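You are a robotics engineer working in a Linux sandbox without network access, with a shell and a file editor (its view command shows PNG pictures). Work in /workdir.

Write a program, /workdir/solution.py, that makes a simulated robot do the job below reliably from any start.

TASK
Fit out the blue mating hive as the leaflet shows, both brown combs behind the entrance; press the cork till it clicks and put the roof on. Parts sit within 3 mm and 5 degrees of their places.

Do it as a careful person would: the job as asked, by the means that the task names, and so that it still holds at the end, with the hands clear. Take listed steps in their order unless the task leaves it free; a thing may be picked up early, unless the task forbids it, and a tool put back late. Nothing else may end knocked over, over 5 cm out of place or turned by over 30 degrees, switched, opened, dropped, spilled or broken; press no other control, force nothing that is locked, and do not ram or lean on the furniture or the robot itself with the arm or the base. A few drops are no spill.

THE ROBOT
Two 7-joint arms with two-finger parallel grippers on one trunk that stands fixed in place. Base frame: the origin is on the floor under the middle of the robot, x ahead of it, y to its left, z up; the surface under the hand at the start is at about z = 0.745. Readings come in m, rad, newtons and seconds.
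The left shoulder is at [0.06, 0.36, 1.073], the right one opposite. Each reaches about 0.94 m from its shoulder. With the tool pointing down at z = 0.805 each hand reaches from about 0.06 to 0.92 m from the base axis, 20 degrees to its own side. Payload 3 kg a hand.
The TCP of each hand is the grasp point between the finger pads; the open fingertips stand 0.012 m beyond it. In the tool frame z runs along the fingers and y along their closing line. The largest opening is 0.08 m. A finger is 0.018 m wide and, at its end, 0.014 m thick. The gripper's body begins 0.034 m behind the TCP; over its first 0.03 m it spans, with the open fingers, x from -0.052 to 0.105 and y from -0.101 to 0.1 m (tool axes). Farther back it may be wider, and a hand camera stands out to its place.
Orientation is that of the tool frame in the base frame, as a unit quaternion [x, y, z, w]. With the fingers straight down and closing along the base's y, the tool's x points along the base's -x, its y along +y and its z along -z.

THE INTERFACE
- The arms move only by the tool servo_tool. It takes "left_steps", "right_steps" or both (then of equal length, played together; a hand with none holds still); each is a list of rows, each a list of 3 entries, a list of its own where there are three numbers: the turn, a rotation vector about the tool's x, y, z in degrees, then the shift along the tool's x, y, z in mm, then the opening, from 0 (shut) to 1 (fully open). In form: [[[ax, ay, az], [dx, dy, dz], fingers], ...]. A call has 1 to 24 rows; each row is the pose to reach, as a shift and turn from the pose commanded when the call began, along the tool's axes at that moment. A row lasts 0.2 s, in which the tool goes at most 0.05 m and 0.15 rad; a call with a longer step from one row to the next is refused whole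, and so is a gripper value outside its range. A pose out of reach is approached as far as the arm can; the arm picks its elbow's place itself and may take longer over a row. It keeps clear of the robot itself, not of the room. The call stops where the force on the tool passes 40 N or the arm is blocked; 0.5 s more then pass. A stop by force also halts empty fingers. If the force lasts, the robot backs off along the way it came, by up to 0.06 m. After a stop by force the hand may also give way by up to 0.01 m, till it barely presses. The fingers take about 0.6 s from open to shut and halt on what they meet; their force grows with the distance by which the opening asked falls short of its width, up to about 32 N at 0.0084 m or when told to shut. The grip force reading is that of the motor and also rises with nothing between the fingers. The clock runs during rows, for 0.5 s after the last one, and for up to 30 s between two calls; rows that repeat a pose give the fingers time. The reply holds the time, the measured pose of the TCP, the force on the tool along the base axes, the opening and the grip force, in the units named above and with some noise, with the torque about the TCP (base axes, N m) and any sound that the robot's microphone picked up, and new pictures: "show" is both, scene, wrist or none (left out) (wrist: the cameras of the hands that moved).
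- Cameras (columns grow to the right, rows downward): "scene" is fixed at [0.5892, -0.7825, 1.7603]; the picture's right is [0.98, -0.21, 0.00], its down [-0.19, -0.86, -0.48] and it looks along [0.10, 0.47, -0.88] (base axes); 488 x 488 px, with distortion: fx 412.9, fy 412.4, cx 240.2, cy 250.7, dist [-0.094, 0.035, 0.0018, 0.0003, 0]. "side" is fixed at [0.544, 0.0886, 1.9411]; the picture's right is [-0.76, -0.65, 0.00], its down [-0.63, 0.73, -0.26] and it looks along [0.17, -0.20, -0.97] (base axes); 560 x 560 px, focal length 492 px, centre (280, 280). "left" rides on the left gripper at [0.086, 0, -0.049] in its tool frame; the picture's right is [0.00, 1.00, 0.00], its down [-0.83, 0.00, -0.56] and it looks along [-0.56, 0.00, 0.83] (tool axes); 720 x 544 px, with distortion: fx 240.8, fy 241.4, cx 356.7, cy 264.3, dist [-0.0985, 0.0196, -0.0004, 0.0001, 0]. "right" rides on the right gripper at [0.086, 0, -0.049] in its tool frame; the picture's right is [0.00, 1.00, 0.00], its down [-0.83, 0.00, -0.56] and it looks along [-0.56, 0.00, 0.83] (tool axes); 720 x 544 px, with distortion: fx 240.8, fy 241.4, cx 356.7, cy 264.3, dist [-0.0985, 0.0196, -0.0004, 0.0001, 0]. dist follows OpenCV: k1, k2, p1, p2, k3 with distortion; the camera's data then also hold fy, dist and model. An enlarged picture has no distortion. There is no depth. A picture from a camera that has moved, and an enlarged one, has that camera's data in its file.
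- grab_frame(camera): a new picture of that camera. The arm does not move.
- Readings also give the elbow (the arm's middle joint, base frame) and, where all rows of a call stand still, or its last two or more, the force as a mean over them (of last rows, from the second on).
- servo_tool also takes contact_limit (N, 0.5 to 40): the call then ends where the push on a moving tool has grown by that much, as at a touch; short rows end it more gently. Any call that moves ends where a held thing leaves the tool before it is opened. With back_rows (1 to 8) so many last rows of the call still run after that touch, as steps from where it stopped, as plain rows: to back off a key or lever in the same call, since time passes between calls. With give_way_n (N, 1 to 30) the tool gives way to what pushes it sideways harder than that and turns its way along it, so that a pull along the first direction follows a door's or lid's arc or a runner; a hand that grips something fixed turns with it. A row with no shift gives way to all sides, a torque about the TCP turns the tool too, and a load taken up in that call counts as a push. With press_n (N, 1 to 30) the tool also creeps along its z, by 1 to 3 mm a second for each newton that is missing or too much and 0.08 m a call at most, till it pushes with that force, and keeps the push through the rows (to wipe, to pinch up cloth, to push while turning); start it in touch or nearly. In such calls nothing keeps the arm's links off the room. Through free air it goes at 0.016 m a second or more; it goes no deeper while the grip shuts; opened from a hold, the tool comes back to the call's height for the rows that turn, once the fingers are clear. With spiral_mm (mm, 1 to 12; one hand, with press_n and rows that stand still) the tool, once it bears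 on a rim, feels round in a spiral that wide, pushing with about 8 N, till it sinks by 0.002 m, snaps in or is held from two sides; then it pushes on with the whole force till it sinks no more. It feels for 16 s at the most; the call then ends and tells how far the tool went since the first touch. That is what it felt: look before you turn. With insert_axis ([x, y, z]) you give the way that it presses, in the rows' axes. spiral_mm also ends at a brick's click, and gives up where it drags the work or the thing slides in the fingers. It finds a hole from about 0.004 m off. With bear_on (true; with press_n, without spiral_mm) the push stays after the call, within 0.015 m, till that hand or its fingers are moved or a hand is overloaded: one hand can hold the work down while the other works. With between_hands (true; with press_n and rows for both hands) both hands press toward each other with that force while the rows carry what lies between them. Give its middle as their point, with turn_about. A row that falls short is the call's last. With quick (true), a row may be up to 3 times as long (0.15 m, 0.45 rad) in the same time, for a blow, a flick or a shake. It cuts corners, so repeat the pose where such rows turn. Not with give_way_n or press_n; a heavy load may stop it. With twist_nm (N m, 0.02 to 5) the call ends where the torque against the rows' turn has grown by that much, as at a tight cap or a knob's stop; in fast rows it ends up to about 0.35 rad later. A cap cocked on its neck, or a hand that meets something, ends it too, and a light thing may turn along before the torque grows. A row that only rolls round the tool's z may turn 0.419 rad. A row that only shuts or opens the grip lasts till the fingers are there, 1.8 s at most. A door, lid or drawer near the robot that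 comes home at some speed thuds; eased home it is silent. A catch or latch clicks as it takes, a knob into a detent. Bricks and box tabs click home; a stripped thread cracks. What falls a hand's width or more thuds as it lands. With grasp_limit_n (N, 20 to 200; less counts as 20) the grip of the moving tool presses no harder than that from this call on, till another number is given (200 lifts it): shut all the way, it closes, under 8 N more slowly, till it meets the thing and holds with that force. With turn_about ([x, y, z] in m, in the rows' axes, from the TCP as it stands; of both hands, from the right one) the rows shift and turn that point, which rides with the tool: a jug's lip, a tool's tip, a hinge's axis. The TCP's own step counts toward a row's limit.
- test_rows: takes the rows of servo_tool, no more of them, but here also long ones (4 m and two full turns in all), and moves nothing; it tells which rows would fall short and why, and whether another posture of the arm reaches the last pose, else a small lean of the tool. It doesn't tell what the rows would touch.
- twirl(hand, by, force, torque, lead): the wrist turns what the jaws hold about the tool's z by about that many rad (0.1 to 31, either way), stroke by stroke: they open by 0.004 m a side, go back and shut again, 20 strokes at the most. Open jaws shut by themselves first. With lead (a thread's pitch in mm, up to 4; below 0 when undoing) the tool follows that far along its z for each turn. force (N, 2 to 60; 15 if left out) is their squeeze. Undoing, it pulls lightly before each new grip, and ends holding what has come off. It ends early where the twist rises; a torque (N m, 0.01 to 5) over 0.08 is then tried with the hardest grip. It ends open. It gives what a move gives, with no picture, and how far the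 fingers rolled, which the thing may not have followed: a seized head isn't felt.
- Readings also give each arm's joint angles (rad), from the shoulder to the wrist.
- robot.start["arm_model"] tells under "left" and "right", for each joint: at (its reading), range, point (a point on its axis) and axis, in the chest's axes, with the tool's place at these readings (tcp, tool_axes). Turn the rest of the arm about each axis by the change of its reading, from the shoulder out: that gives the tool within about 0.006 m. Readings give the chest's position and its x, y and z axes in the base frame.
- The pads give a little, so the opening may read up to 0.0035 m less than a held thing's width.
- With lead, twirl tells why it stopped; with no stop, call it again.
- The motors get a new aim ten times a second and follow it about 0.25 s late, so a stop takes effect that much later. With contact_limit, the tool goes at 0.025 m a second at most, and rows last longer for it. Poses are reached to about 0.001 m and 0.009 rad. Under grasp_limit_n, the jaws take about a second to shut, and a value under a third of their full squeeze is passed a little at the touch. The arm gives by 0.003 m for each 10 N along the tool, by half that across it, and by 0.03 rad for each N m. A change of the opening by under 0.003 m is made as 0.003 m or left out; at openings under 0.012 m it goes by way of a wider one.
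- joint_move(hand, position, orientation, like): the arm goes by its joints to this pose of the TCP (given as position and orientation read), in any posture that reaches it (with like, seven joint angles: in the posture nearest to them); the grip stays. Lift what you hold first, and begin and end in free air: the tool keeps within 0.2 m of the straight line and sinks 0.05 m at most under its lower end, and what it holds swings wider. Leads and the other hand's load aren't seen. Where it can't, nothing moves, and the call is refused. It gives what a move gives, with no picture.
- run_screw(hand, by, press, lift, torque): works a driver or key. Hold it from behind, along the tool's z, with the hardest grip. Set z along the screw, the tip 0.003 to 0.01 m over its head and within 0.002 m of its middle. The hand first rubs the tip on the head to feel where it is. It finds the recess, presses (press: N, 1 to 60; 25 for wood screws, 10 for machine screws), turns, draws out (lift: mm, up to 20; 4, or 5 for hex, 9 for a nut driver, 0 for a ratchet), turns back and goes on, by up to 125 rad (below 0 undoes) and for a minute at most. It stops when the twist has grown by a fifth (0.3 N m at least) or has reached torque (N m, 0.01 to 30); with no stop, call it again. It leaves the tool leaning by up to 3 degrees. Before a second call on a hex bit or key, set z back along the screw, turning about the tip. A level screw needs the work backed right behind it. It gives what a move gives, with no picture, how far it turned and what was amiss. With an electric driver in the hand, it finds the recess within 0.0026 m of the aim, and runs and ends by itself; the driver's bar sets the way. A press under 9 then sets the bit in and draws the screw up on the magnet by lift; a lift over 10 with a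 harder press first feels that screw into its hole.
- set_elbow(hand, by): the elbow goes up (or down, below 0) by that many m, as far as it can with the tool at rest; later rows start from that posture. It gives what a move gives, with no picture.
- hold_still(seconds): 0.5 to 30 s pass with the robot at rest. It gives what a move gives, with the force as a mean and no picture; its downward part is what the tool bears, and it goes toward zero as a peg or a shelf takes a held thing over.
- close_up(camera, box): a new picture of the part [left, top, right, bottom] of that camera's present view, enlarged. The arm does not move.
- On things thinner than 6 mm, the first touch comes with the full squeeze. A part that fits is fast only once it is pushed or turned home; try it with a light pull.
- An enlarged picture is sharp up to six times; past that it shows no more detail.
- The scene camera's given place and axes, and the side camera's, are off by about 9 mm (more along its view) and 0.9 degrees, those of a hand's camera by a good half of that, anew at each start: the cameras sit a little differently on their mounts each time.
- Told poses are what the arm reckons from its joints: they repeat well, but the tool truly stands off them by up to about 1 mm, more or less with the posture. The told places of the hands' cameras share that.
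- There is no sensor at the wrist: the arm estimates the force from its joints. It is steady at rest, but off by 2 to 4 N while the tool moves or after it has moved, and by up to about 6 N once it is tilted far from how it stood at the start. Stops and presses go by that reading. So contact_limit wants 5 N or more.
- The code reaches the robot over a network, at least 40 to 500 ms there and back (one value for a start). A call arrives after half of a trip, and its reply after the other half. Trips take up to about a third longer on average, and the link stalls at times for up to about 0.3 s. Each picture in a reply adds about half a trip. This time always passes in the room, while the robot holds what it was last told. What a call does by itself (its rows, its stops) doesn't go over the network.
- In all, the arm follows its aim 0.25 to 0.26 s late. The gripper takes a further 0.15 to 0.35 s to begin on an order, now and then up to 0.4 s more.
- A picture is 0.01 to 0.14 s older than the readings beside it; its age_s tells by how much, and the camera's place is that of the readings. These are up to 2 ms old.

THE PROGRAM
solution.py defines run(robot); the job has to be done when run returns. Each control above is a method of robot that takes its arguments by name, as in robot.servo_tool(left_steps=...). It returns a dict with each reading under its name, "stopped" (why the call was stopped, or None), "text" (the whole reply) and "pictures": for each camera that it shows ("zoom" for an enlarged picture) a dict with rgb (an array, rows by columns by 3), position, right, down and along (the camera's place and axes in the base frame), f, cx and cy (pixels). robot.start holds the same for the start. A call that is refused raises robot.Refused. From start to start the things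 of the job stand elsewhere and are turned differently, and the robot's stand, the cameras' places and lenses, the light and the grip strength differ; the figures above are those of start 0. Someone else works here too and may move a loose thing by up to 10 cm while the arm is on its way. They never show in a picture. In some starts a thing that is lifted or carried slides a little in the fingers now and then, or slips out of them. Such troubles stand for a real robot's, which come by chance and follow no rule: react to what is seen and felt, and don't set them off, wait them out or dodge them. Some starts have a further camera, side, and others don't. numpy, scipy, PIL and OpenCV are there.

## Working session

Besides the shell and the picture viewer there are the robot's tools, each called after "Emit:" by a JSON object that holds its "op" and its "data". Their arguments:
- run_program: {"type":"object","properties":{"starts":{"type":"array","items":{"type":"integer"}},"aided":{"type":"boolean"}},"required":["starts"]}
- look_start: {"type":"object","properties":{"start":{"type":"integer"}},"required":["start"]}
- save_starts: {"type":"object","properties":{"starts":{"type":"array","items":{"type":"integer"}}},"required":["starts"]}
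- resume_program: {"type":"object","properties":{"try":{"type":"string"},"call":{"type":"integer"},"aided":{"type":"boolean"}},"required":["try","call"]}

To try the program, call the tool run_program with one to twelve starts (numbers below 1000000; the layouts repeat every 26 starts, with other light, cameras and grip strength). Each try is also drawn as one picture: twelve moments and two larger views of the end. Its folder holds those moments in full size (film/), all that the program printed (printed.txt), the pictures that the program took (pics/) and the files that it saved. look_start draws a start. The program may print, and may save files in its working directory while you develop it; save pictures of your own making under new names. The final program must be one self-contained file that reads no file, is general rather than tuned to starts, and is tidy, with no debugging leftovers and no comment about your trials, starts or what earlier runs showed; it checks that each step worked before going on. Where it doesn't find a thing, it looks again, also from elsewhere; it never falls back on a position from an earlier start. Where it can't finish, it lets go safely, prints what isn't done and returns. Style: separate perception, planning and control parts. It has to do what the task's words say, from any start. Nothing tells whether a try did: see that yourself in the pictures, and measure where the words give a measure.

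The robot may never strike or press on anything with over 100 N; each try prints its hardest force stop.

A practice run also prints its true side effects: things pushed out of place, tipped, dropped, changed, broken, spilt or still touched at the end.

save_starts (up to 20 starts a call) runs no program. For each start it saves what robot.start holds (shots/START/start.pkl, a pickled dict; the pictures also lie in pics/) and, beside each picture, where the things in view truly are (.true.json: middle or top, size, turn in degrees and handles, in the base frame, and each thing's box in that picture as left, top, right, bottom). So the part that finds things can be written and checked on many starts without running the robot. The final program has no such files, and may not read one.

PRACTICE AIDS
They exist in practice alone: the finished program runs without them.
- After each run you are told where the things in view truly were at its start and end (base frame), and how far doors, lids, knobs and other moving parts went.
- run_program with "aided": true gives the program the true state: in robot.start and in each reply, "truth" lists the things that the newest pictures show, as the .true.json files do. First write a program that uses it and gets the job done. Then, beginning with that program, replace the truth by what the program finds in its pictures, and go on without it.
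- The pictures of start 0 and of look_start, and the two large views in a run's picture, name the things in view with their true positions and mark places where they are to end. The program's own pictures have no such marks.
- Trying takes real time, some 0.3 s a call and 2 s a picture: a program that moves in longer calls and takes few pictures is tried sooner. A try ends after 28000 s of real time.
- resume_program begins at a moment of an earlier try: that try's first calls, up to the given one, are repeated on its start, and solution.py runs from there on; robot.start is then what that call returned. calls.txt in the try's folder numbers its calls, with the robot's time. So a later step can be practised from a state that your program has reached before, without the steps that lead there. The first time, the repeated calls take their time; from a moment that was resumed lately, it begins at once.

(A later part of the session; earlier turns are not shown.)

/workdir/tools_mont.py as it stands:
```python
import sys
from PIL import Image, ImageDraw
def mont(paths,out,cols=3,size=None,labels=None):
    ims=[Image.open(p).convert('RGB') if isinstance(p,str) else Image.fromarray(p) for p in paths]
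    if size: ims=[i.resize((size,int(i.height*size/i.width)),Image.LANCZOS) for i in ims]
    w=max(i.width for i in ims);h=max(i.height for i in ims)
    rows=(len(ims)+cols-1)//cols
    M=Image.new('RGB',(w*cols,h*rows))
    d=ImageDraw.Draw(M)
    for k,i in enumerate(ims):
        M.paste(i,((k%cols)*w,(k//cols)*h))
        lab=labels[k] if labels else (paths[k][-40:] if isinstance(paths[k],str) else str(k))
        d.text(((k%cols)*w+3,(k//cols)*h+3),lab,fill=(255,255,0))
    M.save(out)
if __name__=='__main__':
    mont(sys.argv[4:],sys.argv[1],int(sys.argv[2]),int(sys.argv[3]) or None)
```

```bash
cd /workdir; cat src/b_models.py; cat t_log.py t_all.py mk.py br.sh pr.sh
```

```text
# ======================================================================================
# Models: the things of the job and the gripper (millimetres, origin at the bottom's middle)
# ======================================================================================

TABLE = 0.745
BOARD = 12 * MM
ROUND = 24          # turns about its axis that stand for a round thing's


@dataclass
class Colour:
    """A hue, and the saturations and brightnesses from which a pixel begins to count and counts fully."""
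    hue: float
    spread: float
    saturation: tuple
    brightness: tuple = (8, 20)
    stands_out: bool = True     # from the wood around it


COLOURS = {
    "blue": Colour(205, 28, (0.10, 0.22)),
    "red": Colour(6, 11, (0.55, 0.72)),
    "purple": Colour(280, 28, (0.30, 0.45)),
    "green": Colour(118, 38, (0.30, 0.45)),
    "yellow": Colour(47, 9, (0.58, 0.70)),
    "orange": Colour(27, 11, (0.62, 0.96), (30, 55)),
    "white": Colour(0, 400, (0.52, 0.20), (50, 90), False),
    "brown": Colour(25, 16, (0.15, 0.35), (175, 140), False),
}

DELICATE = ("wax",)

SLOTS_X = (-95, -63, -31, 1, 33)
EXCLUDER_X, FEEDER_X, ENTRANCE_X = 52, 85, -47
RACK_X, RACK_Y = (-63, -20, 23, 66, 109), 65


def hive_solid():
    pieces = [box((-119, 119), (-59.7, 59.7), (0, 8), "blue"),
              box((ENTRANCE_X - 40, ENTRANCE_X + 40), (-85, -59.7), (1.5, 7.7), "blue")]
    gaps = [(x - 9.7, x + 9.7) for x in SLOTS_X] + [(EXCLUDER_X - 2.7, EXCLUDER_X + 2.7)]
    ends = [-111.5, *itertools.chain(*gaps), 111.5]
    for side in (-1, 1):
        pieces += [box((-119, 119), (side * 48, side * 59.7), (0, 81.7), "blue"),
                   box((-119, 119), (side * 55, side * 59.7), (0, 100), "blue"),
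                   box((side * 111.5, side * 119), (-59.7, 59.7), (0, 94.5), "blue"),
                   box((side * 114.4, side * 119), (-59.7, 59.7), (0, 100), "blue"),
                   box((ENTRANCE_X + side * 21, ENTRANCE_X + side * 25.8), (-68, -59.7), (7.7, 39.2), "steel"),
                   box((ENTRANCE_X + side * 15, ENTRANCE_X + side * 21), (-68, -64.7), (7.7, 39.2), "steel")]
        pieces += [box((EXCLUDER_X + way * 2.7, EXCLUDER_X + way * 6.3), (side * 42, side * 48), (8, 85.2), "wood")
                   for way in (-1, 1)]
        for start, end in zip(ends[::2], ends[1::2]):
            tops = (start + 2 * (start > ends[0]), end - 2 * (end < ends[-1]))
            profile = [*itertools.product((start, end), (81.7, 90.4)), *((x, 94.5) for x in tops)]
            pieces.append(prism(profile, (side * 48, side * 55), "wood"))
    return Solid(pieces)


def feeder_solid():
    pieces = [box((-22, 22), (-43.6, 43.6), (0, 4), "orange")]
    for side in (-1, 1):
        pieces += [box((side * 22, side * 25), (-46.4, 46.4), (0, 83.6), "orange"),
                   box((-22, 22), (side * 43.6, side * 46.4), (0, 83.6), "orange")]
    return Solid(pieces)


def frame_solid(colour, comb_half):
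    pieces = [box((-9, 9), (-53.5, 53.5), (66, 78), colour), box((-6, 6), (-44, 44), (0, 4), colour),
              box((-comb_half, comb_half), (-39.5, 39.5), (4, 66), colour)]
    return Solid(pieces + [box((-6, 6), (side * 39.5, side * 44), (0, 66), colour) for side in (-1, 1)])


def cover_solid():
    holes = [turned([(radius, 5), (radius, 6.02)], "hole", (x, 0)) for x, radius in ((ENTRANCE_X, 6.1), (FEEDER_X, 11))]
    return Solid([box((-113, 113), (-53.5, 53.5), (0, 6), "amber"),
                  bevelled((-10, 45), (-7, 7), (5.9, 20), 2, "handle"), *holes])


def frame_board_solid():
    pieces = [box((-140, 140), (-135, 135), (0, 12), "wood"),
              box((-115.5, -49.5), (-122.5, -92.5), (12, 27), "wood"),
              box((-103.5, -61.5), (-110, -105), (26, 27.02), "hole"),
              box((-132, -34), (-64.5, -25.5), (12, 46), "wood"),
              turned([(6.1, 45), (6.1, 46.02)], "hole", (-54.5, -45)),
              box((-130, -102), (RACK_Y - 55, RACK_Y + 55), (12, 35), "wood")]
    for side in (-1, 1):
        rail = (RACK_Y + side * 48, RACK_Y + side * 58)
        pieces += [box((-84, 131), rail, (74, 86), "wood"),
                   box((-84, 131), (RACK_Y + side * 55, RACK_Y + side * 58), (86, 90), "wood"),
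                   box((-84, -74), rail, (12, 74), "wood"), box((121, 131), rail, (12, 74), "wood")]
    return Solid(pieces)


@functools.lru_cache(maxsize=None)
def finger_solid(opening_mm):
    pieces = []
    for side in (-1, 1):
        def across(*ys):
            return [side * (opening_mm / 2 + y) for y in ys]
        pieces += [prism([(x * half, z) for half, z in ((9.3, -7.5), (9.3, 9), (6.5, 11.8)) for x in (-1, 1)],
                         across(0, 15.3), "robot"),
                   Piece([(x * half, y, z) for half, ys, z in ((9.5, (1, 16), -7), (11, (12, 27), -23))
                          for x in (-1, 1) for y in across(*ys)], "robot"),
                   box((-11, 11), across(10, 27), (-36, -23), "robot")]
    return Solid(pieces)


PALM = Solid([
    Piece([(x * half, y, z) for half, z in ((21, -34), (31, -65), (31, -112)) for x in (-1, 1) for y in (-102, 102)],
          "robot"),
    box((-53, -20), (-14, 14), (-84, -46), "robot"),
    Piece([(x, y, z) for x, z in ((76, -51), (112, -51), (112, -85), (30, -105), (30, -85)) for y in (-15, 15)],
          "lens"),
    box((-25, 25), (-105, 95), (-160, -112), "robot"),
    turned([(48, -112), (55, -260)], "robot", sides=12)])


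def gripper_solid(opening):
    pieces = [piece for piece in PALM.pieces if piece.material == "robot"]
    return Solid([*finger_solid(round(opening / MM)).pieces, *pieces])


@dataclass
class Site:
    """A place where the pads can hold a thing: its middle, the closing line, the width and a cost."""
    point: tuple
    closing: np.ndarray
    width: float
    cost: float = 0.0
    play: float = 9.0       # how much wider the jaws come
    step: float = 15.0      # degrees between the sides from which they may come


@dataclass(eq=False)
class Kind:
    solid: Solid
    colour: str = None      # by which it can be found in any pose
    spins: int = 1          # equal turns about z that leave it, and its sites, as they were
    sites: list = ()
    rests: tuple = (EZ,)    # its own directions that may point up when it is set down
    brinks: tuple = ()      # those that point up where, let go, it falls into the first of its rests
    flats: tuple = (EZ,)    # those that point up where it shows level faces to find it by
    on_table: bool = False  # always stands upright on the bare table
    lid: bool = False       # hides its seat from the camera
    flips: bool = False     # is the same upside down
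    squeeze: float = 200    # the hardest grip that it may be given, in N

    @property
    def least_support(self):
        """How well pictures have to bear it out; the plain outline of a lid is easily met by chance."""
        return 0.62 if self.lid else 0.38


def frame_kind(colour, comb_half):
    sites = [Site((0, 0, 72), EX, 18), Site((0, 25, 72), EX, 18, 1.5), Site((0, 46, 72), EX, 18, 2.5),
             Site((4, 54, 72), EZ, 12, 3), Site((-4, 54, 72), EZ, 12, 3)]
    return Kind(frame_solid(colour, comb_half), colour, 2, sites, rests=(unit((0, 66, 9.5)),), flats=(EX,))


BROWN_COMB, YELLOW_FRAME = frame_kind("brown", 8.5), frame_kind("yellow", 1)

KINDS = {
    "hive": Kind(hive_solid(), on_table=True, rests=(), sites=[
        site for side in (-1, 1) for site in (*(Site((x, side * 53.85, 91), EY, 11.7) for x in (-79, -15, 17)),
                                              Site((side * 115.25, 0, 89), EX, 7.5, 1),
                                              Site((0, side * 57.35, 99), EY, 4.7, 2))]),
    "frame board": Kind(frame_board_solid(), on_table=True),
    "roof board": Kind(Solid([box((-135, 135), (-145, 145), (0, 12), "wood")]), spins=2, on_table=True),
    "feeder": Kind(feeder_solid(), "orange", 2, [
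        Site((23.5, 0, 77), EX, 3), Site((0, 45, 77), EY, 3, 1),
        *(Site((0, y, z), EX, 50, 1) for y in (0, 32) for z in (12, 42, 74))], rests=(EZ, EY)),
    "fondant": Kind(Solid([rounded((-17.7, 17.7), (-39, 39), (0, 66), 5, "white")]), "white", 2, [
        Site((0, 0, 58), EX, 36), Site((0, 29, 33), EX, 36, 1), Site((7, 0, 33), EZ, 66, 1),
        *(Site((0, y, 54), EX, 36, 1) for y in (-29, 29))], rests=(EZ, EY), flips=True, squeeze=20),
    "excluder": Kind(Solid([box((-2, 2), (-47, 47), (0, 84), "green")]), "green", 2, [
        Site((0, 0, 76), EX, 4), *(Site((0, 40, z), EX, 4, 2) for z in (42, 76))], rests=(), flats=(), flips=True),
    "brown comb 1": BROWN_COMB, "brown comb 2": BROWN_COMB,
    "yellow frame 1": YELLOW_FRAME, "yellow frame 2": YELLOW_FRAME, "yellow frame 3": YELLOW_FRAME,
    "gate": Kind(Solid([box((-20, 20), (-2, 2), (0, 52), "red"), bevelled((-8, 8), (-19, -1.9), (36, 52), 2, "red")]),
                 "red", 1, [Site((0, -12.5, 45), EX, 16, step=7.5),
                            Site((0, 0, 8), EY, 4, 1), Site((0, -8.5, 44), EY, 21, 1),
                            *(Site((0, 0, z), EX, 40, 0.5) for z in (12, 28, 42)),
                            *(Site((x, 0, 18), EY, 4, 1) for x in (-13, 13)),
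                            *(Site((x, 0, 26), EZ, 52, 1.5) for x in (-13, 13))],
                 rests=(rot(EX, -65 * DEG) @ EZ, -EY), flats=(),
                 brinks=(unit((0, 0.03, 1)), unit((0.47, 0.85, 0.24)), unit((-0.47, 0.85, 0.24)))),
    "inner cover": Kind(cover_solid(), sites=[Site((1, 0, 14), EY, 14), Site((18, 0, 14), EY, 14, 1)], lid=True),
    "cell holder": Kind(Solid([turned([(2, 0), (4.3, 5), (5, 12), (5, 22)], "wax"), turned([(5, 22), (5, 30)], "cup"),
                               turned([(11.8, 30), (11.8, 33)], "purple"),
                               turned([(6.7, 33), (6.7, 46), (5.7, 47)], "purple")]), "purple", ROUND,
                        [Site((0, 0, 43.5), EX, 13.4, step=90), Site((0, 0, 41), EX, 13.4, 0.3, step=7.5),
                         Site((0, 0, 41), EX, 13.4, 2.3, 4.6, 7.5), Site((0, 0, 31.5), EX, 23.6, 3)],
                        rests=(rot(EY, 74 * DEG) @ EZ,), flats=()),
    "cork": Kind(Solid([turned([(8.7, 0), (10.2, 5), (10.2, 11)], "cork"),
                        turned([(14.9, 11), (14.9, 24.5), (13.4, 26)], "cork")]), None, ROUND,
                 [Site((0, 0, 19), EX, 29.8), Site((0, 0, 5), EX, 20.4, 2)], rests=(EZ, EX), flats=(EZ, -EZ)),
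    "roof": Kind(Solid([box((-127.2, 127.2), (-68, 68), (0, 43), "grey"), box((-128, 128), (-69, 69), (43, 44), "tin"),
                        bevelled((-45, 45), (-8, 8), (43.9, 63), 3, "handle")]), None, 2,
                 [Site((0, 0, 53), EY, 16), Site((18, 0, 53), EY, 16, 1.5)], lid=True),
}


@dataclass(eq=False)
class Place:
    """Where a part goes: what it goes into (None for the open table) and its pose there."""
    base: str
    seat: np.ndarray
    entry: float = 0.0      # how far above its seat the part meets the narrowest spot
    drop: float = 2 * MM    # how far it may slide into its seat by itself
    roomy: bool = False     # the seat's walls don't centre the part
    wide: tuple = (0, 0, 0)  # how far it keeps to the side, in the base's axes, on its way down to that spot


def place(base, position_mm, entry_mm, drop_mm, turn=None):
    return Place(base, pose(turn, np.multiply(position_mm, MM)), entry_mm * MM, drop_mm * MM)


# The leaflet's steps.
LEAFLET = {
    "feeder": place("hive", (FEEDER_X, 0, 8), 86.5, 4),
    "fondant": replace(place("feeder", (0, 0, 4), 80, 45), roomy=True),
    "excluder": place("hive", (EXCLUDER_X, 0, 8), 77.2, 18),
    "brown comb 1": place("hive", (SLOTS_X[1], 0, 16), 18, 19),
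    "brown comb 2": place("hive", (SLOTS_X[2], 0, 16), 18, 19),
    "yellow frame 1": place("hive", (SLOTS_X[0], 0, 16), 18, 19),
    "yellow frame 2": place("hive", (SLOTS_X[3], 0, 16), 18, 19),
    "yellow frame 3": place("hive", (SLOTS_X[4], 0, 16), 18, 19),
    "gate": replace(place("hive", (ENTRANCE_X, -62, 8), 31.2, 16), wide=-2.5 * MM * EY),
    "inner cover": place("hive", (0, 0, 94.5), 5.5, 2),
    "cell holder": place("inner cover", (ENTRANCE_X, 0, -24), 30, 10),
    "cork": place("inner cover", (FEEDER_X, 0, -5), 11, 2),
    "roof": place("hive", (0, 0, 85), 15, 2),
}

# The stands on the frame board: the parts are looked for there first, and can be put there to take a new grip.
RACK = [place("frame board", (x, RACK_Y, 20), 70, 4) for x in RACK_X]
STANDS = {
    KINDS["excluder"]: [place("frame board", (-116, RACK_Y, 12), 23, 4)],
    BROWN_COMB: RACK,
    YELLOW_FRAME: RACK,
    KINDS["gate"]: [place("frame board", (-82.5, -107.5, 12), 15, 8, rot(EZ, turn)) for turn in (0, np.pi)],
    KINDS["cell holder"]: [place("frame board", (-54.5, -45, 16), 30, 10)],
    KINDS["cork"]: [place("frame board", (-111, -45, 35), 11, 4)],
}


def body_of(name, at):
    return Body(name, KINDS[name].solid, at)


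def twins_of(name, at):
    """All poses in which the thing looks and works as it does at this one."""
    count = KINDS[name].spins
    if count == ROUND:
        level = np.cross(at[:3, 2], EZ) if np.sin(tilt_of(at)) > 0.2 else np.cross(EY, at[:3, 2])
        at = pose(np.column_stack([unit(level), np.cross(at[:3, 2], unit(level)), at[:3, 2]]), at[:3, 3])
    overturned = pose(rot(EX, np.pi), EZ * KINDS[name].solid.high[2])
    return np.array([at @ pose(rot(EZ, 2 * np.pi * k / count)) @ flip
                     for flip in (np.eye(4), overturned)[:1 + KINDS[name].flips] for k in range(count)])
# ---- development tail: logs fits and saves overlays
import pickle,time,os,traceback
from PIL import Image
np.set_printoptions(suppress=True,linewidth=170,precision=2)
_J=[];_T0=time.time();_N=[0];_LOG=[];_JOB=[None];_TRUTH={}
_NAMES={'hive':'mating hive body','frame board':'frame board','roof board':'hive roof board','feeder':'hive feeder','fondant':'bee fondant','excluder':'queen excluder','gate':'entrance gate','inner cover':'inner cover','cell holder':'queen cell holder','cork':'feed hole cork','roof':'hive roof','brown':'brown comb frame','yellow':'yellow foundation frame'}
_MSG=[];_print=print
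def print(*a,**k):
    _print(*a,**k)
    if not str(a[0]).startswith(('[',' ')):_MSG.append(str(a[0])[:70])
def _p(*a): print(f'[{_N[0]} {time.time()-_T0:.0f}s]',*a,flush=True)
def _d(a,b,frame=None):
    R=np.eye(3) if frame is None else frame[:3,:3]
    return f'{((a[:3,3]-b[:3,3])@R*1000).round(1)} {(rotvec(a[:3,:3]@b[:3,:3].T)@R/DEG).round(1)}'
def _tr(name,T):
    r=_TRUTH.get(_NAMES[name if name in _NAMES else name.split()[0]])
    if not r: return ''
    m=apply(T,KINDS[name].solid.centre);t=min(r,key=lambda t:norm(m-t['centre']))
    return f" true{((m-t['centre'])*1000).round(1)} tilt {tilt_of(T)/DEG:.0f}/{t['tilt']}"
def _draw(tag,views,bodies,others):
    for k,view in enumerate(views):
        im=view.rgb.copy();n=0
        for b in bodies:
            s=outline(b,view,[o for o in list(bodies)+list(others) if o is not b and o.name!=b.name],700)
            if not len(s.local): continue
            px=view.project(apply(b.pose,s.local));off,w=find_edges(view,px,s,3);n+=len(px)
            for p,o,ww in zip(px,off,w):
                cv2.circle(im,tuple(int(round(a*16)) for a in (p-0.5)),14,(0,255,0) if abs(o)<1.5 and ww>0.3 else (255,0,255),-1,cv2.LINE_AA,4)
        if n or len(views)<3: Image.fromarray(im).save(f'o{view.number:03d}_{tag.replace(" ","")}.jpg',quality=85)
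class _Spy:
    def __init__(s,r): s._r=r;s.start=r.start;s.Refused=r.Refused
    def __getattr__(s,n):
        f=getattr(s._r,n)
        def g(**k):
            r=f(**k);_N[0]+=1
            if 'left_position' in r:_J.append((_N[0],n,r['time_s'],[(r[s+'_position'],r[s+'_orientation'],r[s+'_joint angles'],r[s+'_elbow'],r[s+'_width']) for s in('left','right')]))
            if r.get('truth'):
                tr=r['truth'];names={t['name'] for t in tr}
                for nm in names:_TRUTH[nm]=[t for t in tr if t['name']==nm]
            extra=[l for l in r['text'].split('\n') if 'joints allow' not in l and not l.startswith(('time_s','left_','right_','chest','Picture','picture','truth'))and l.strip()]
            if n=='servo_tool' and (r['stopped'] or extra):
                side='left' if 'left_steps' in k else 'right'
                _p('   reply',r['stopped'],' | '.join(extra)[:260],'F',np.array(r[side+'_ft_force']),'z %.1f'%(r[side+'_position'][2]*1000))
            return r
        return g
_look=Arm.look
def _look2(self,*a,**k):
    v=_look(self,*a,**k);v.number=_N[0];w=_JOB[0].world
    _LOG.append(dict(n=_N[0],side=self.side,rgb=cv2.imencode('.png',v.rgb)[1],position=v.told[:3,3],right=v.told[:3,0],down=v.told[:3,1],along=v.told[:3,2],f=v.focal,cx=v.centre[0],cy=v.centre[1],width=self.width,mount=self.mount.error.copy(),other=[(a.tool,a.width,a.held and (a.held.name,a.held.pose)) for a in _JOB[0].mover.arms if a is not self][0],held=self.held and (self.held.name,self.held.pose),world={n:b.pose for n,b in w.bodies.items()},bases=dict(w.bases),truth=dict(_TRUTH)))
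    return v
Arm.look=_look2
_fit=fit;_LAST=[None]
def fit(e,*a,**k):
    _fit(e,*a,**k)
    if _LAST[0] is None:_LAST[0]=e[0]
_follow=follow
def follow(world,name,views):
    old=world[name].pose;_LAST[0]=None;r=_follow(world,name,views);e=_LAST[0]
    _p('follow',name,r,f'{e.support:.2f}/{e.expected_worth:.0f}',_d(e.body.pose,old,old),_tr(name,e.body.pose))
    if len(views)<4:_draw('f'+name,views,[e.body],world.without(name))
    return r
_locate=locate
def locate(world,name,views,*a):
    r=_locate(world,name,views,*a)
    _p('locate',name,f'{r:.2f}',world.bases.get(name,''),(world[name].middle*1000).round() if r else '',f'yaw {yaw_of(world[name].pose)/DEG:.0f}' if r else '',_tr(name,world[name].pose) if r else '')
    if r and views[0].number>25:_draw('l'+name,views,[world[name]],world.without(name))
    return r
_fit_load=fit_load
def fit_load(load,tool,views,others):
    e=_fit_load(load,tool,views,others);_p('load',load.name,f'{e.support:.2f}/{e.expected_worth:.0f}',_d(e.body.pose,load.pose,tool),_tr(load.name,e.body.pose))
    _draw('h'+load.name,views,[e.body],others);return e
_pin=pin
def pin(view,body,others):
    _LAST[0]=None;r=_pin(view,body,others);_p('pin',f'{_LAST[0].support:.2f}',(view.mount.error[:3]/MM).round(1),(view.mount.error[3:]/DEG).round(2));return r
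_share=colour_share
def colour_share(body,views,others,*a):
    r=_share(body,views,others,*a)
    if a:_p('share',body.name,f'{r:.2f}')
    return r
_fit_seated=fit_seated
def fit_seated(world,name,where,views):
    e=_fit_seated(world,name,where,views)
    if e:
        g=min(twins_of(name,world.goal(where)),key=lambda t:angle_between(t,e.body.pose));w,a=offset_of(name,e.body.pose,g)
        _p('SEAT',name,f'{e.support:.2f}/{e.expected_worth:.0f} off {w/MM:.1f}mm {a/DEG:.1f}deg',_d(e.body.pose,g,g),_tr(name,e.body.pose));_draw('s'+name,views,[e.body],world.without(name))
    return e
def _wrap(cls,name,before=None,after=None):
    f=getattr(cls,name)
    def g(self,*a,**k):
        if before:_p(name,before(self,*a))
        r=f(self,*a,**k)
        if after:_p(name,'->',after(self,r,*a))
        return r
    setattr(cls,name,g)
def _leg(l):
    if l is None: return 'NONE'
    t=l.start@l.grasp.hold;e=_JOB[0].world.goal(l.where)@l.grasp.hold
    return f'{l.arm.side[0]} c={l.cost:.1f} w={l.grasp.width/MM:.0f} tcp={(l.grasp.hold[:3,3]/MM).round().astype(int).tolist()} lean={lean_of(t)/DEG:.0f} hd={heading_of(t)/DEG:.0f} to {l.where.base} lean={lean_of(e)/DEG:.0f} hd={heading_of(e)/DEG:.0f}'
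_wrap(Planner,'from_table',after=lambda s,r,*a:_leg(r));_wrap(Planner,'from_hand',after=lambda s,r,*a:_leg(r))
_wrap(Scout,'calibrate',after=lambda s,r,arm,*a:f'{arm.side} {r} {(arm.mount.error[:3]*1000).round(1)} {(arm.mount.error[3:]/DEG).round(2)}'+_tr('hive',s.world['hive'].pose))
_wrap(Hands,'grip',after=lambda s,r,arm,*a:f'width {arm.width/MM:.1f} F {arm.force}')
_wrap(Hands,'insert',after=lambda s,r,arm,where,side:f'{r} above seat {_d(arm.load.pose,s.world.goal(where),s.world.goal(where))} F {arm.force}')
_wrap(Arm,'unwind',before=lambda a,t:f'{a.side} {a.joints}',after=lambda a,r,t:f'{a.joints}')
_wrap(Hands,'slide',before=lambda s,n,l:_leg(l)+f' {l.where.seat[:2,3]} {yaw_of(l.where.seat)/DEG:.0f}')
_wrap(Hands,'stroke',before=lambda s,a,t,n,w,f:f'{n} {w/MM} lean {lean_of(t)/DEG:.0f}');_wrap(Hands,'drag',before=lambda s,n:n);_wrap(Hands,'put_aside',before=lambda s,a:a.held.name)
_wrap(Hands,'press',after=lambda s,r,*a:[a.clicked for a in s.mover.arms]);_wrap(Hands,'draw_out',before=lambda s,n,l:f'c={l.cost:.1f} w={l.grasp.width/MM:.0f} lean={lean_of(l.start@l.grasp.hold)/DEG:.0f} hd={heading_of(l.start@l.grasp.hold)/DEG:.0f}')
_wrap(Hands,'shove',before=lambda s,n,v:f'{v.arm.side[0]} c={v.cost:.1f} o={v.opening} at {(v.tool[:3,3]*1000).round()} lean {lean_of(v.tool)/DEG:.0f} hd {heading_of(v.tool)/DEG:.0f} way {(v.way*1000).round()}')
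_SNAPS={}
def _snap(job,name):
    w=job.world
    if name not in _SNAPS:
        st={k:v for k,v in job.mover.arms[0].robot.start.items() if k in('arm_model','chest axes','chest position')}
        st['pictures']={a.side:{k:(v.shape if k=='rgb' else v) for k,v in a.lens.items()} for a in job.mover.arms}
        _SNAPS[name]=dict(n=_N[0],start=st,poses={n:b.pose for n,b in w.bodies.items()},bases=dict(w.bases),unsure=set(w.unsure),table=w.table,done=list(job.done),
          arms=[dict(error=a.mount.error.copy(),aim=a.aim,opening=a.opening,reply={k:v for k,v in a.reply.items() if k.startswith(a.side)}) for a in job.mover.arms])
        pickle.dump(_SNAPS,open('snaps.pkl','wb'))
    return '=========== '+name+' '+' '.join(str(a.joints[:3].round(1)) for a in job.mover.arms)
_wrap(Job,"step",before=_snap)
_init=Job.__init__
def _init2(self,robot):_init(self,robot);_JOB[0]=self
Job.__init__=_init2
_run=run
def run(robot):
    try:_run(_Spy(robot))
    except Exception: print(traceback.format_exc())
    finally:
        print(' '*3000+'|'.join(m for m in _MSG)[-400:]); pickle.dump(_LOG,open('log.pkl','wb'));pickle.dump(_J,open('joints.pkl','wb'));_p('end')
MOST_TRIES=12
def _all(self):
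    self.scout.survey();self.prepare()
    for name in LEAFLET:
        if self.step(name): self.done.append(name)
        elif name in ('feeder','inner cover'): break
        else:
            try:
                if self.loaded_arm: self.hands.put_aside(self.loaded_arm)
            except Setback as s: print(s);self.recover()
            self.world.unsure.discard(name)
Job.run=_all
"""python3 mk.py STEP ...: builds solution.py with logs, doing only these steps (all if none)"""
import sys,os
only=sys.argv[1:]
open('t_only.py','w').write(f'''
_only={only!r}
_step0=Job.step
Job.step=lambda self,name:_step0(self,name) if not _only or any(o in name for o in _only) else True
''')
os.system('python3 build.py t_all.py t_log.py t_only.py')
#!/bin/bash
# br.sh RUN: only the telling lines
./pr.sh $1 1 2000 ${2:-170} | grep -vE '\] (pin|share) |follow .* True|calibrate -> .* True|\] grip ->|^ *$|\] load .* 0\.[4-9]|^\[2[0-9] .*locate .* 0\.[5-9]|insert -> True|SEAT .* off [01]\.|step ====' 
#!/bin/bash
# pr.sh RUN [from] [count]
sed -E "s/stopped in row ([0-9]+) \((left|right) hand\): the force on the tool changed by as much as was asked; the commanded pose now lies on the row.s line, as far along as the tool got/touch@\1/g" runs/$1*/printed.txt | tail -n +${2:-1} | head -${3:-400} | cut -c1-${4:-190}
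```

```bash
cd /workdir; for s in 14 15 19; do echo "== $s"; grep -n "step ====.*\(cell holder\|cork\)" runs/036_start$s/printed.txt | head -3; done; ./pr.sh 036_start14 1 5000 170 | awk '/step =.*inner cover/{f=1} f' | head -50; python3 tools_mont.py v/m.png 2 720 runs/036_start14/o371_fhive.jpg runs/036_start15/o315_fhive.jpg
```

```text
== 14
191:[302 1699s] step =========== cell holder [ 0.8 -0.1 -0.1] [-0.2  0.5  0.4]
451:[1350 7090s] step =========== cork [ 0.6  0.4 -1.2] [ 0.7  0.5 -0.5]
== 15
190:[304 1697s] step =========== cell holder [ 0.8  1.1 -0.3] [-1.   1.1  1. ]
493:[1492 7238s] step =========== cork [ 0.6  0.4 -1.2] [ 1.2  0.6 -1.1]
== 19
171:[254 1439s] step =========== cell holder [ 0.9 -0.1 -0.3] [-0.2  0.6  0.6]
182:[270 1503s] step =========== cork [ 0.9 -0.1 -0.3] [0.  0.6 0.4]
[273 1609s] step =========== inner cover [0.1 0.4 0.2] [-0.1  0.7  0.4]
[273 1609s] from_table -> r c=1.0 w=14 tcp=[-1, 0, 22] lean=15 hd=53 to hive lean=15 hd=85
[278 1621s] follow hive True 0.68/2690 [-0.2 -0.8  0.3] [-0.1  0.3  0. ] 
[281 1628s] follow inner cover True 0.90/429 [-0.5  0.   0.2] [-0.1  0.2  0.2] 
[283 1635s] follow inner cover True 0.79/393 [-0.3  0.2 -0.1] [-0.2 -0.3 -0. ] 
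[285 1640s] grip -> width 13.4 F [ 2.2  1.4 -1.2]
[291 1667s] pin 0.77 [ 0.4 -0.8  0.6] [ 0.14  0.09 -0.34]
[291 1668s] load inner cover 0.72/801 [ 1.7 -0.2  7.4] [-0.2  0.7  0.6] 
[293 1677s]    reply touch@7 touch@7 F [ 0.8  1.8 -1.2] z 873.3
[294 1680s] insert -> False above seat [ 0.5  0.5 11. ] [0.2 0.  0.1] F [ 0.8  1.1 -2.5]
[297 1685s] pin 0.79 [ 0.5 -0.4  0.4] [ 0.17  0.1  -0.35]
[297 1685s] load inner cover 0.70/850 [ 0.3  0.1 -0.5] [-0.1 -0.  -0.1] 
[299 1692s] insert -> True above seat [-0.2 -0.3  0.1] [-0.2  0.1 -0.3] F [1.  2.9 0.1]
[302 1698s] follow hive True 0.69/175 [-0.7 -0.5  0.4] [-0.3 -0.1  0. ] 
[302 1699s] SEAT inner cover 0.82/433 off 1.6mm 0.2deg [ 0.7 -0.5 -1.4] [0.1 0.  0.2] 
[302 1699s] step =========== cell holder [ 0.8 -0.1 -0.1] [-0.2  0.5  0.4]
[306 1713s] locate cell holder 0.68  [ 714. -499.  766.] yaw 112 
[312 1739s] locate cell holder 0.68  [ 714. -499.  767.] yaw 112 
[312 1739s] from_table -> NONE
[312 1763s] shove r c=8.0 o=0.08 at [ 737. -543.  782.] lean 30 hd -3 way [-82. -18.   0.]
[314 1797s] follow cell holder True 0.76/702 [1.1 1.9 0.1] [ 1.6 -1.7  0.1] 
[324 1835s] locate cell holder 0.63  [ 641. -525.  767.] yaw 166 
[330 1859s] locate cell holder 0.67  [ 641. -525.  767.] yaw 165 
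[330 1890s] from_table -> r c=10.9 w=13 tcp=[0, -1, 44] lean=16 hd=-15 to None lean=16 hd=45
[332 1920s] follow cell holder True 0.61/575 [ 0.9 -0.  -0.5] [ 0.  -0.9  0.3] 
[334 1926s] follow cell holder True 0.71/660 [ 0.   0.1 -0.6] [0.4 0.7 0.4] 
[336 1933s] grip -> width 12.6 F [ 1.5  0.2 -0.1]
[342 1960s] load cell holder 0.83/447 [0.5 0.3 1.4] [-0.1 -2.7  0. ] 
[344 1971s] load cell holder 0.76/560 [-0.5 -0.1  0.2] [-0.1  0.4 -0.2] 
[346 1978s] insert -> True above seat [-0.4 -0.1  0.3] [-0.2 -0.  -0.1] F [ 3.8  1.  -0.1]
[353 2004s] locate cell holder 0.67  [690. 104. 765.] yaw -133 
[359 2031s] locate cell holder 0.68  [691. 105. 768.] yaw -133 
[359 2032s] from_table -> l c=3.6 w=13 tcp=[0, 6, 47] lean=32 hd=37 to inner cover lean=45 hd=-30
[361 2041s] follow cell holder True 0.81/599 [ 2.8 -0.5 -0.1] [-1.1 -4.   0.1] 
[364 2052s] follow cell holder True 0.79/559 [-0.4 -1.1 -0.7] [-2.2 -2.5 -0.5] 
[366 2061s] grip -> width 12.6 F [-0.7 -1.2  2.7]
[371 2089s] follow hive False 0.28/114 [ 0.6 -0.5 -0.5] [ 0.  -0.  -0.3] 
cell holder: the hive is not where it was
[378 2134s] locate hive 0.00    
[384 2168s] locate hive 0.00    
[392 2220s] locate hive 0.00    
[405 2281s] follow frame board True 0.75/2260 [-0.   0.  -0.2] [-0.1  0.8  0. ] 
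[405 2282s] follow roof True 0.88/1079 [-0.1 -0.4 -0.1] [-0.1  0.   0.1] 
[405 2282s] follow roof board True 0.80/372 [ 0.6 -0.2 -1. ] [-0. -0.  0.] 
[405 2290s] locate hive 0.45  [ 708. -189.  796.] yaw 85 
[409 2315s] locate hive 0.00    
[415 2348s] locate hive 0.00    
[423 2399s] locate hive 0.00    
[437 2471s] follow frame board True 0.71/1528 [-0.7 -0.5 -0.1] [-0.1  0.  -0. ] 
[437 2471s] follow roof True 0.86/868 [-0.5 -0.7  0.5] [-0.3  0.3 -0.5] 
```

```bash
cd /workdir; ./pr.sh 036_start19 1 5000 170 | awk '/step =.*cell holder/{f=1} f' | head -60; echo; ./pr.sh 036_start20 1 5000 170 | awk '/step =.*cork/{f=1} f' | head -50
```

```text
[254 1439s] step =========== cell holder [ 0.9 -0.1 -0.3] [-0.2  0.6  0.6]
[254 1444s] from_table -> r c=0.3 w=13 tcp=[0, 0, 48] lean=4 hd=45 to inner cover lean=1 hd=75
[256 1451s] follow cell holder True 0.84/612 [ 0.6 -0.5  1.9] [ 3.  -4.  -0.5] 
[258 1458s] follow cell holder True 0.58/622 [-1.4 -0.2 -1.4] [-0.3  1.8 -0. ] 
[260 1463s] grip -> width 12.6 F [-0.5 -1.1  0.5]
[264 1482s] follow hive True 0.83/160 [-0.8 -0.   0.2] [ 0.1  0.1 -0. ] 
[265 1485s] pin 0.45 [-0.6  1.8  0.9] [ 0.15 -0.05 -0.02]
[265 1485s] load cell holder 0.67/775 [-0.6  0.1  1.3] [-0.4  1.  -0.1] 
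[267 1496s] insert -> True above seat [-0.2  0.5  0.8] [ 0.2  0.1 -0.3] F [ 1.3 -1.3  0.3]
[270 1502s] follow hive True 0.86/152 [-0.  -0.   0.1] [-0.   0.   0.1] 
[270 1503s] SEAT cell holder 0.85/568 off 0.4mm 0.0deg [ 0.3  0.2 -0. ] [ 0. -0. -0.] 
[270 1503s] step =========== cork [ 0.9 -0.1 -0.3] [0.  0.6 0.4]
[270 1503s] from_table -> r c=0.7 w=30 tcp=[0, 0, 27] lean=0 hd=60 to inner cover lean=2 hd=60
[272 1508s] follow cork True 0.79/582 [ 1.1 -0.5  0.9] [-0.2 -0.3  1.5] 
[274 1513s] follow cork True 0.85/513 [ 0.1 -0.1 -1.1] [0.1 0.  1. ] 
[276 1518s] grip -> width 28.3 F [-0.4 -0.4  0.5]
[280 1533s] follow hive True 0.68/390 [-0.3 -0.9  0.2] [ 0.2  0.1 -0.1] 
[281 1535s] pin 0.44 [-1.5  1.8  0.1] [ 0.15 -0.04  0.17]
[281 1536s] load cork 0.81/625 [-1.4 -0.3  1.1] [ 0.  -0.2  0.2] 
[283 1546s] insert -> True above seat [-1.   1.2  2.8] [ 0.1  0.2 -0. ] F [ 0.  -1.6  6.9]
[286 1552s] follow hive True 0.72/481 [ 0.  -0.3  0.8] [-0.1  0.   0.5] 
[286 1554s] SEAT cork 0.88/570 off 3.1mm 1.3deg [0.1 0.3 3.1] [0.4 1.2 0.3] 
[290 1568s] follow hive True 0.55/883 [-0.5  1.2 -0.8] [ 0.1 -0.1 -0.5] 
[290 1571s] SEAT cork 0.85/1713 off 3.0mm 0.8deg [ 0.  -0.1  3. ] [0.  0.8 1.9] 
[294 1585s] follow hive True 0.55/960 [ 0.4 -0.3  0. ] [ 0.1 -0.1  0. ] 
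[294 1587s] SEAT cork 0.78/1004 off 2.7mm 0.4deg [-0.4 -0.1  2.7] [0.4 0.1 6.9] 
[294 1589s] locate cork 0.78  [ 698. -219.  848.] yaw -101 
[294 1589s] from_table -> r c=0.7 w=30 tcp=[0, 0, 27] lean=2 hd=60 to inner cover lean=1 hd=60
[296 1597s] follow cork True 0.92/563 [0.8 0.2 0.6] [ 0.2 -1.1  0.7] 
[298 1600s] follow cork True 0.93/514 [-0.1  0.  -0.1] [-0.1  0.   1.1] 
[300 1606s] grip -> width 28.3 F [ 1.4 -0.3  1.3]
[304 1619s] follow hive True 0.69/341 [-0.2  0.3 -0.6] [-0.1  0.1 -0.1] 
[305 1622s] pin 0.45 [0.1 1.6 0.6] [ 0.16 -0.12  0.13]
[305 1622s] load cork 0.87/623 [ 0.2 -0.2  0.7] [-0.2 -0.   0.2] 
[308 1637s] insert -> False above seat [ 0.3  0.5 16.9] [ 0.2 -0.2  0. ] F [ 0.3  0.1 -0.7]
[310 1642s] follow hive True 0.61/370 [0.  0.1 0.2] [0.  0.1 0.1] 
[311 1646s] pin 0.44 [-0.7  1.6  0.4] [ 0.14 -0.02  0.17]
[311 1646s] load cork 0.87/604 [ 0.  0. -0.] [-0.1 -0.   0.2] 
[314 1663s] insert -> False above seat [ 0.1  0.8 16.4] [ 0.2  0.2 -0.3] F [ 0.6  0.9 -0.4]
[316 1667s] follow hive True 0.63/363 [-0.6 -0.   0.1] [-0.   0.   0.1] 
[317 1669s] pin 0.45 [-0.8  2.   0.7] [ 0.19 -0.04  0.15]
[317 1669s] load cork 0.89/560 [-0. -0.  0.] [0.  0.1 0.2] 
[319 1677s]    reply touch@6 touch@6 F [ 0.1 -1.5  0.1] z 871.7
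[320 1679s] insert -> False above seat [-0.5 -0.6 16.7] [ 0.2 -0.3  0.1] F [ 0.1 -1.9 -0.6]
[322 1683s] follow hive True 0.66/337 [ 0.1  0.2 -0.4] [-0. -0. -0.] 
[323 1686s] pin 0.46 [-0.6  1.7  0.9] [ 0.19 -0.05  0.11]
[323 1686s] load cork 0.89/530 [-0.  0.  0.] [-0.  -0.   0.2] 
[326 1705s] insert -> False above seat [ 0.2  2.  17.5] [ 0.2 -0.3 -0. ] F [ 1.2 -0.8  0.4]
[328 1710s] follow hive True 0.59/381 [ 0.1 -0.   0.3] [ 0. -0. -0.] 
[329 1714s] pin 0.46 [-0.4  1.7  0.7] [ 0.17 -0.08  0.13]
[329 1714s] load cork 0.90/445 [ 0.1  0.  -0.1] [-0.  -0.1  0.2] 
[331 1721s]    reply touch@5 touch@5 F [ 1.5 -1.6  0.9] z 871.3
[332 1723s] insert -> False above seat [-1.   0.1 16.6] [ 0.1  0.3 -0. ] F [ 0.  -0.3 -0.6]
[334 1728s] follow hive True 0.70/319 [-0.3  0.1 -0.2] [-0.   0.   0.1] 
[335 1730s] pin 0.45 [-0.4  1.3  0.9] [ 0.14 -0.05  0.13]
[335 1730s] load cork 0.84/382 [ 0.  -0.  -0.1] [ 0.1 -0.2  0. ] 
[337 1738s]    reply touch@6 touch@6 F [1.2 0.  1.4] z 871.7
[338 1741s] insert -> False above seat [ 0.6 -0.3 17.3] [-0.  -0.1 -0.2] F [ 1.1  0.4 -0.3]
cork: the cork did not go in
[343 1765s] locate hive 0.00    

[260 1451s] step =========== cork [ 0.3  0.2 -0.1] [ 0.3  0.6 -0.1]
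[260 1451s] from_table -> r c=0.7 w=30 tcp=[0, 0, 27] lean=1 hd=45 to inner cover lean=1 hd=45
[262 1457s] follow cork True 0.72/576 [ 0.3 -0.3  1.7] [ 0.9 -0.  -0. ] 
[264 1464s] follow cork True 0.83/540 [ 0.2 -0.1 -0.6] [ 0.2  0.  -1. ] 
[266 1469s] grip -> width 28.5 F [ 1.8 -1.5  1.6]
[270 1480s] follow hive True 0.84/323 [-0.4 -0.4  0.3] [-0.2  0.2 -0.2] 
[271 1483s] pin 0.70 [ 0.3  0.8 -0.1] [ 0.03 -0.17  0.42]
[271 1483s] load cork 0.79/664 [-0.4  0.4  0.9] [-0.3 -0.1  0.1] 
[273 1492s] insert -> True above seat [-0.1  0.4  2.8] [ 0.2 -0.2  0.2] F [ 1.3 -2.1  5.1]
[276 1502s] follow hive True 0.83/545 [-0.4  0.3  0.3] [0.3 0.  0. ] 
[276 1503s] SEAT cork 0.87/575 off 3.8mm 0.5deg [-0.6  1.   3.7] [ 0.4 -0.2 -2.1] 
[280 1514s] follow hive True 0.71/1292 [ 0.1  0.1 -0.1] [-0.  -0.  -0.1] 
[280 1517s] SEAT cork 0.85/1724 off 3.1mm 1.0deg [-0.4  0.5  3. ] [ 0.8 -0.6 -1.5] 
[284 1530s] follow hive True 0.69/850 [ 0.2 -0.3 -0.1] [-0.2 -0.2  0.1] 
[284 1533s] SEAT cork 0.86/993 off 2.9mm 0.8deg [-0.1  0.7  2.8] [ 0.5 -0.6 -1.3] 
[284 1533s] locate cork 0.65 frame board [ 688. -337.  794.] yaw -91 
[284 1534s] from_table -> r c=0.7 w=30 tcp=[0, 0, 27] lean=1 hd=45 to inner cover lean=1 hd=60
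[286 1540s] follow cork False 0.31/568 [-2.2  0.2 -0.2] [ 0.7 -1.7  0.1] 
cork: the cork is not where it was
[290 1552s] locate frame board 0.78  [ 729. -446.  790.] yaw -90 
[294 1566s] locate cork 0.00 frame board   
[300 1588s] locate cork 0.00 frame board   
[308 1618s] locate cork 0.00 frame board   
[319 1650s] follow hive True 0.81/1776 [-0.4 -0.2 -0.6] [ 0.2 -0.  -0.1] 
[319 1650s] follow frame board True 0.82/2404 [ 0.1  0.8 -0.1] [0.  0.2 0.1] 
[319 1650s] follow roof True 0.83/1247 [ 0.4 -0.4 -0.3] [-0.  -0.1  0. ] 
[319 1650s] follow roof board True 0.93/371 [ 0.5  0.1 -1.4] [-0.   0.  -0.1] 
[319 1653s] locate cork 0.61  [ 953. -681.  768.] yaw -150 
[323 1667s] locate cork 0.00    
[329 1685s] locate cork 0.00    
[336 1713s] locate cork 0.73  [1080. -903.  765.] yaw -58 
[336 1713s] from_table -> NONE
[336 1714s] drag cork
[336 1727s] drag cork
cork: no hand can get at it
[336 1734s] locate cork 0.00    
[336 1734s] locate cork 0.00    
[336 1735s] locate cork 0.00    
[347 1783s] follow hive True 0.82/1795 [ 0.1 -0.  -0. ] [-0.  0.  0.] 
[347 1783s] follow frame board True 0.80/2429 [-0.1 -0.2  0.2] [-0.1  0.  -0. ] 
[347 1783s] follow roof True 0.84/1247 [-0.3  0.4  0.3] [ 0.  0. -0.] 
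[347 1783s] follow roof board True 0.92/370 [-0.2  0.1  0.3] [ 0.1 -0.   0. ] 
[347 1787s] locate cork 0.61  [ 924. -672.  764.] yaw -4 
[351 1802s] locate cork 0.00    
[357 1822s] locate cork 0.00    
[365 1846s] locate cork 0.52  [1066. -890.  762.] yaw -63 
[365 1846s] from_table -> NONE
[365 1847s] drag cork
[365 1870s] drag cork
cork: no hand can get at it
```

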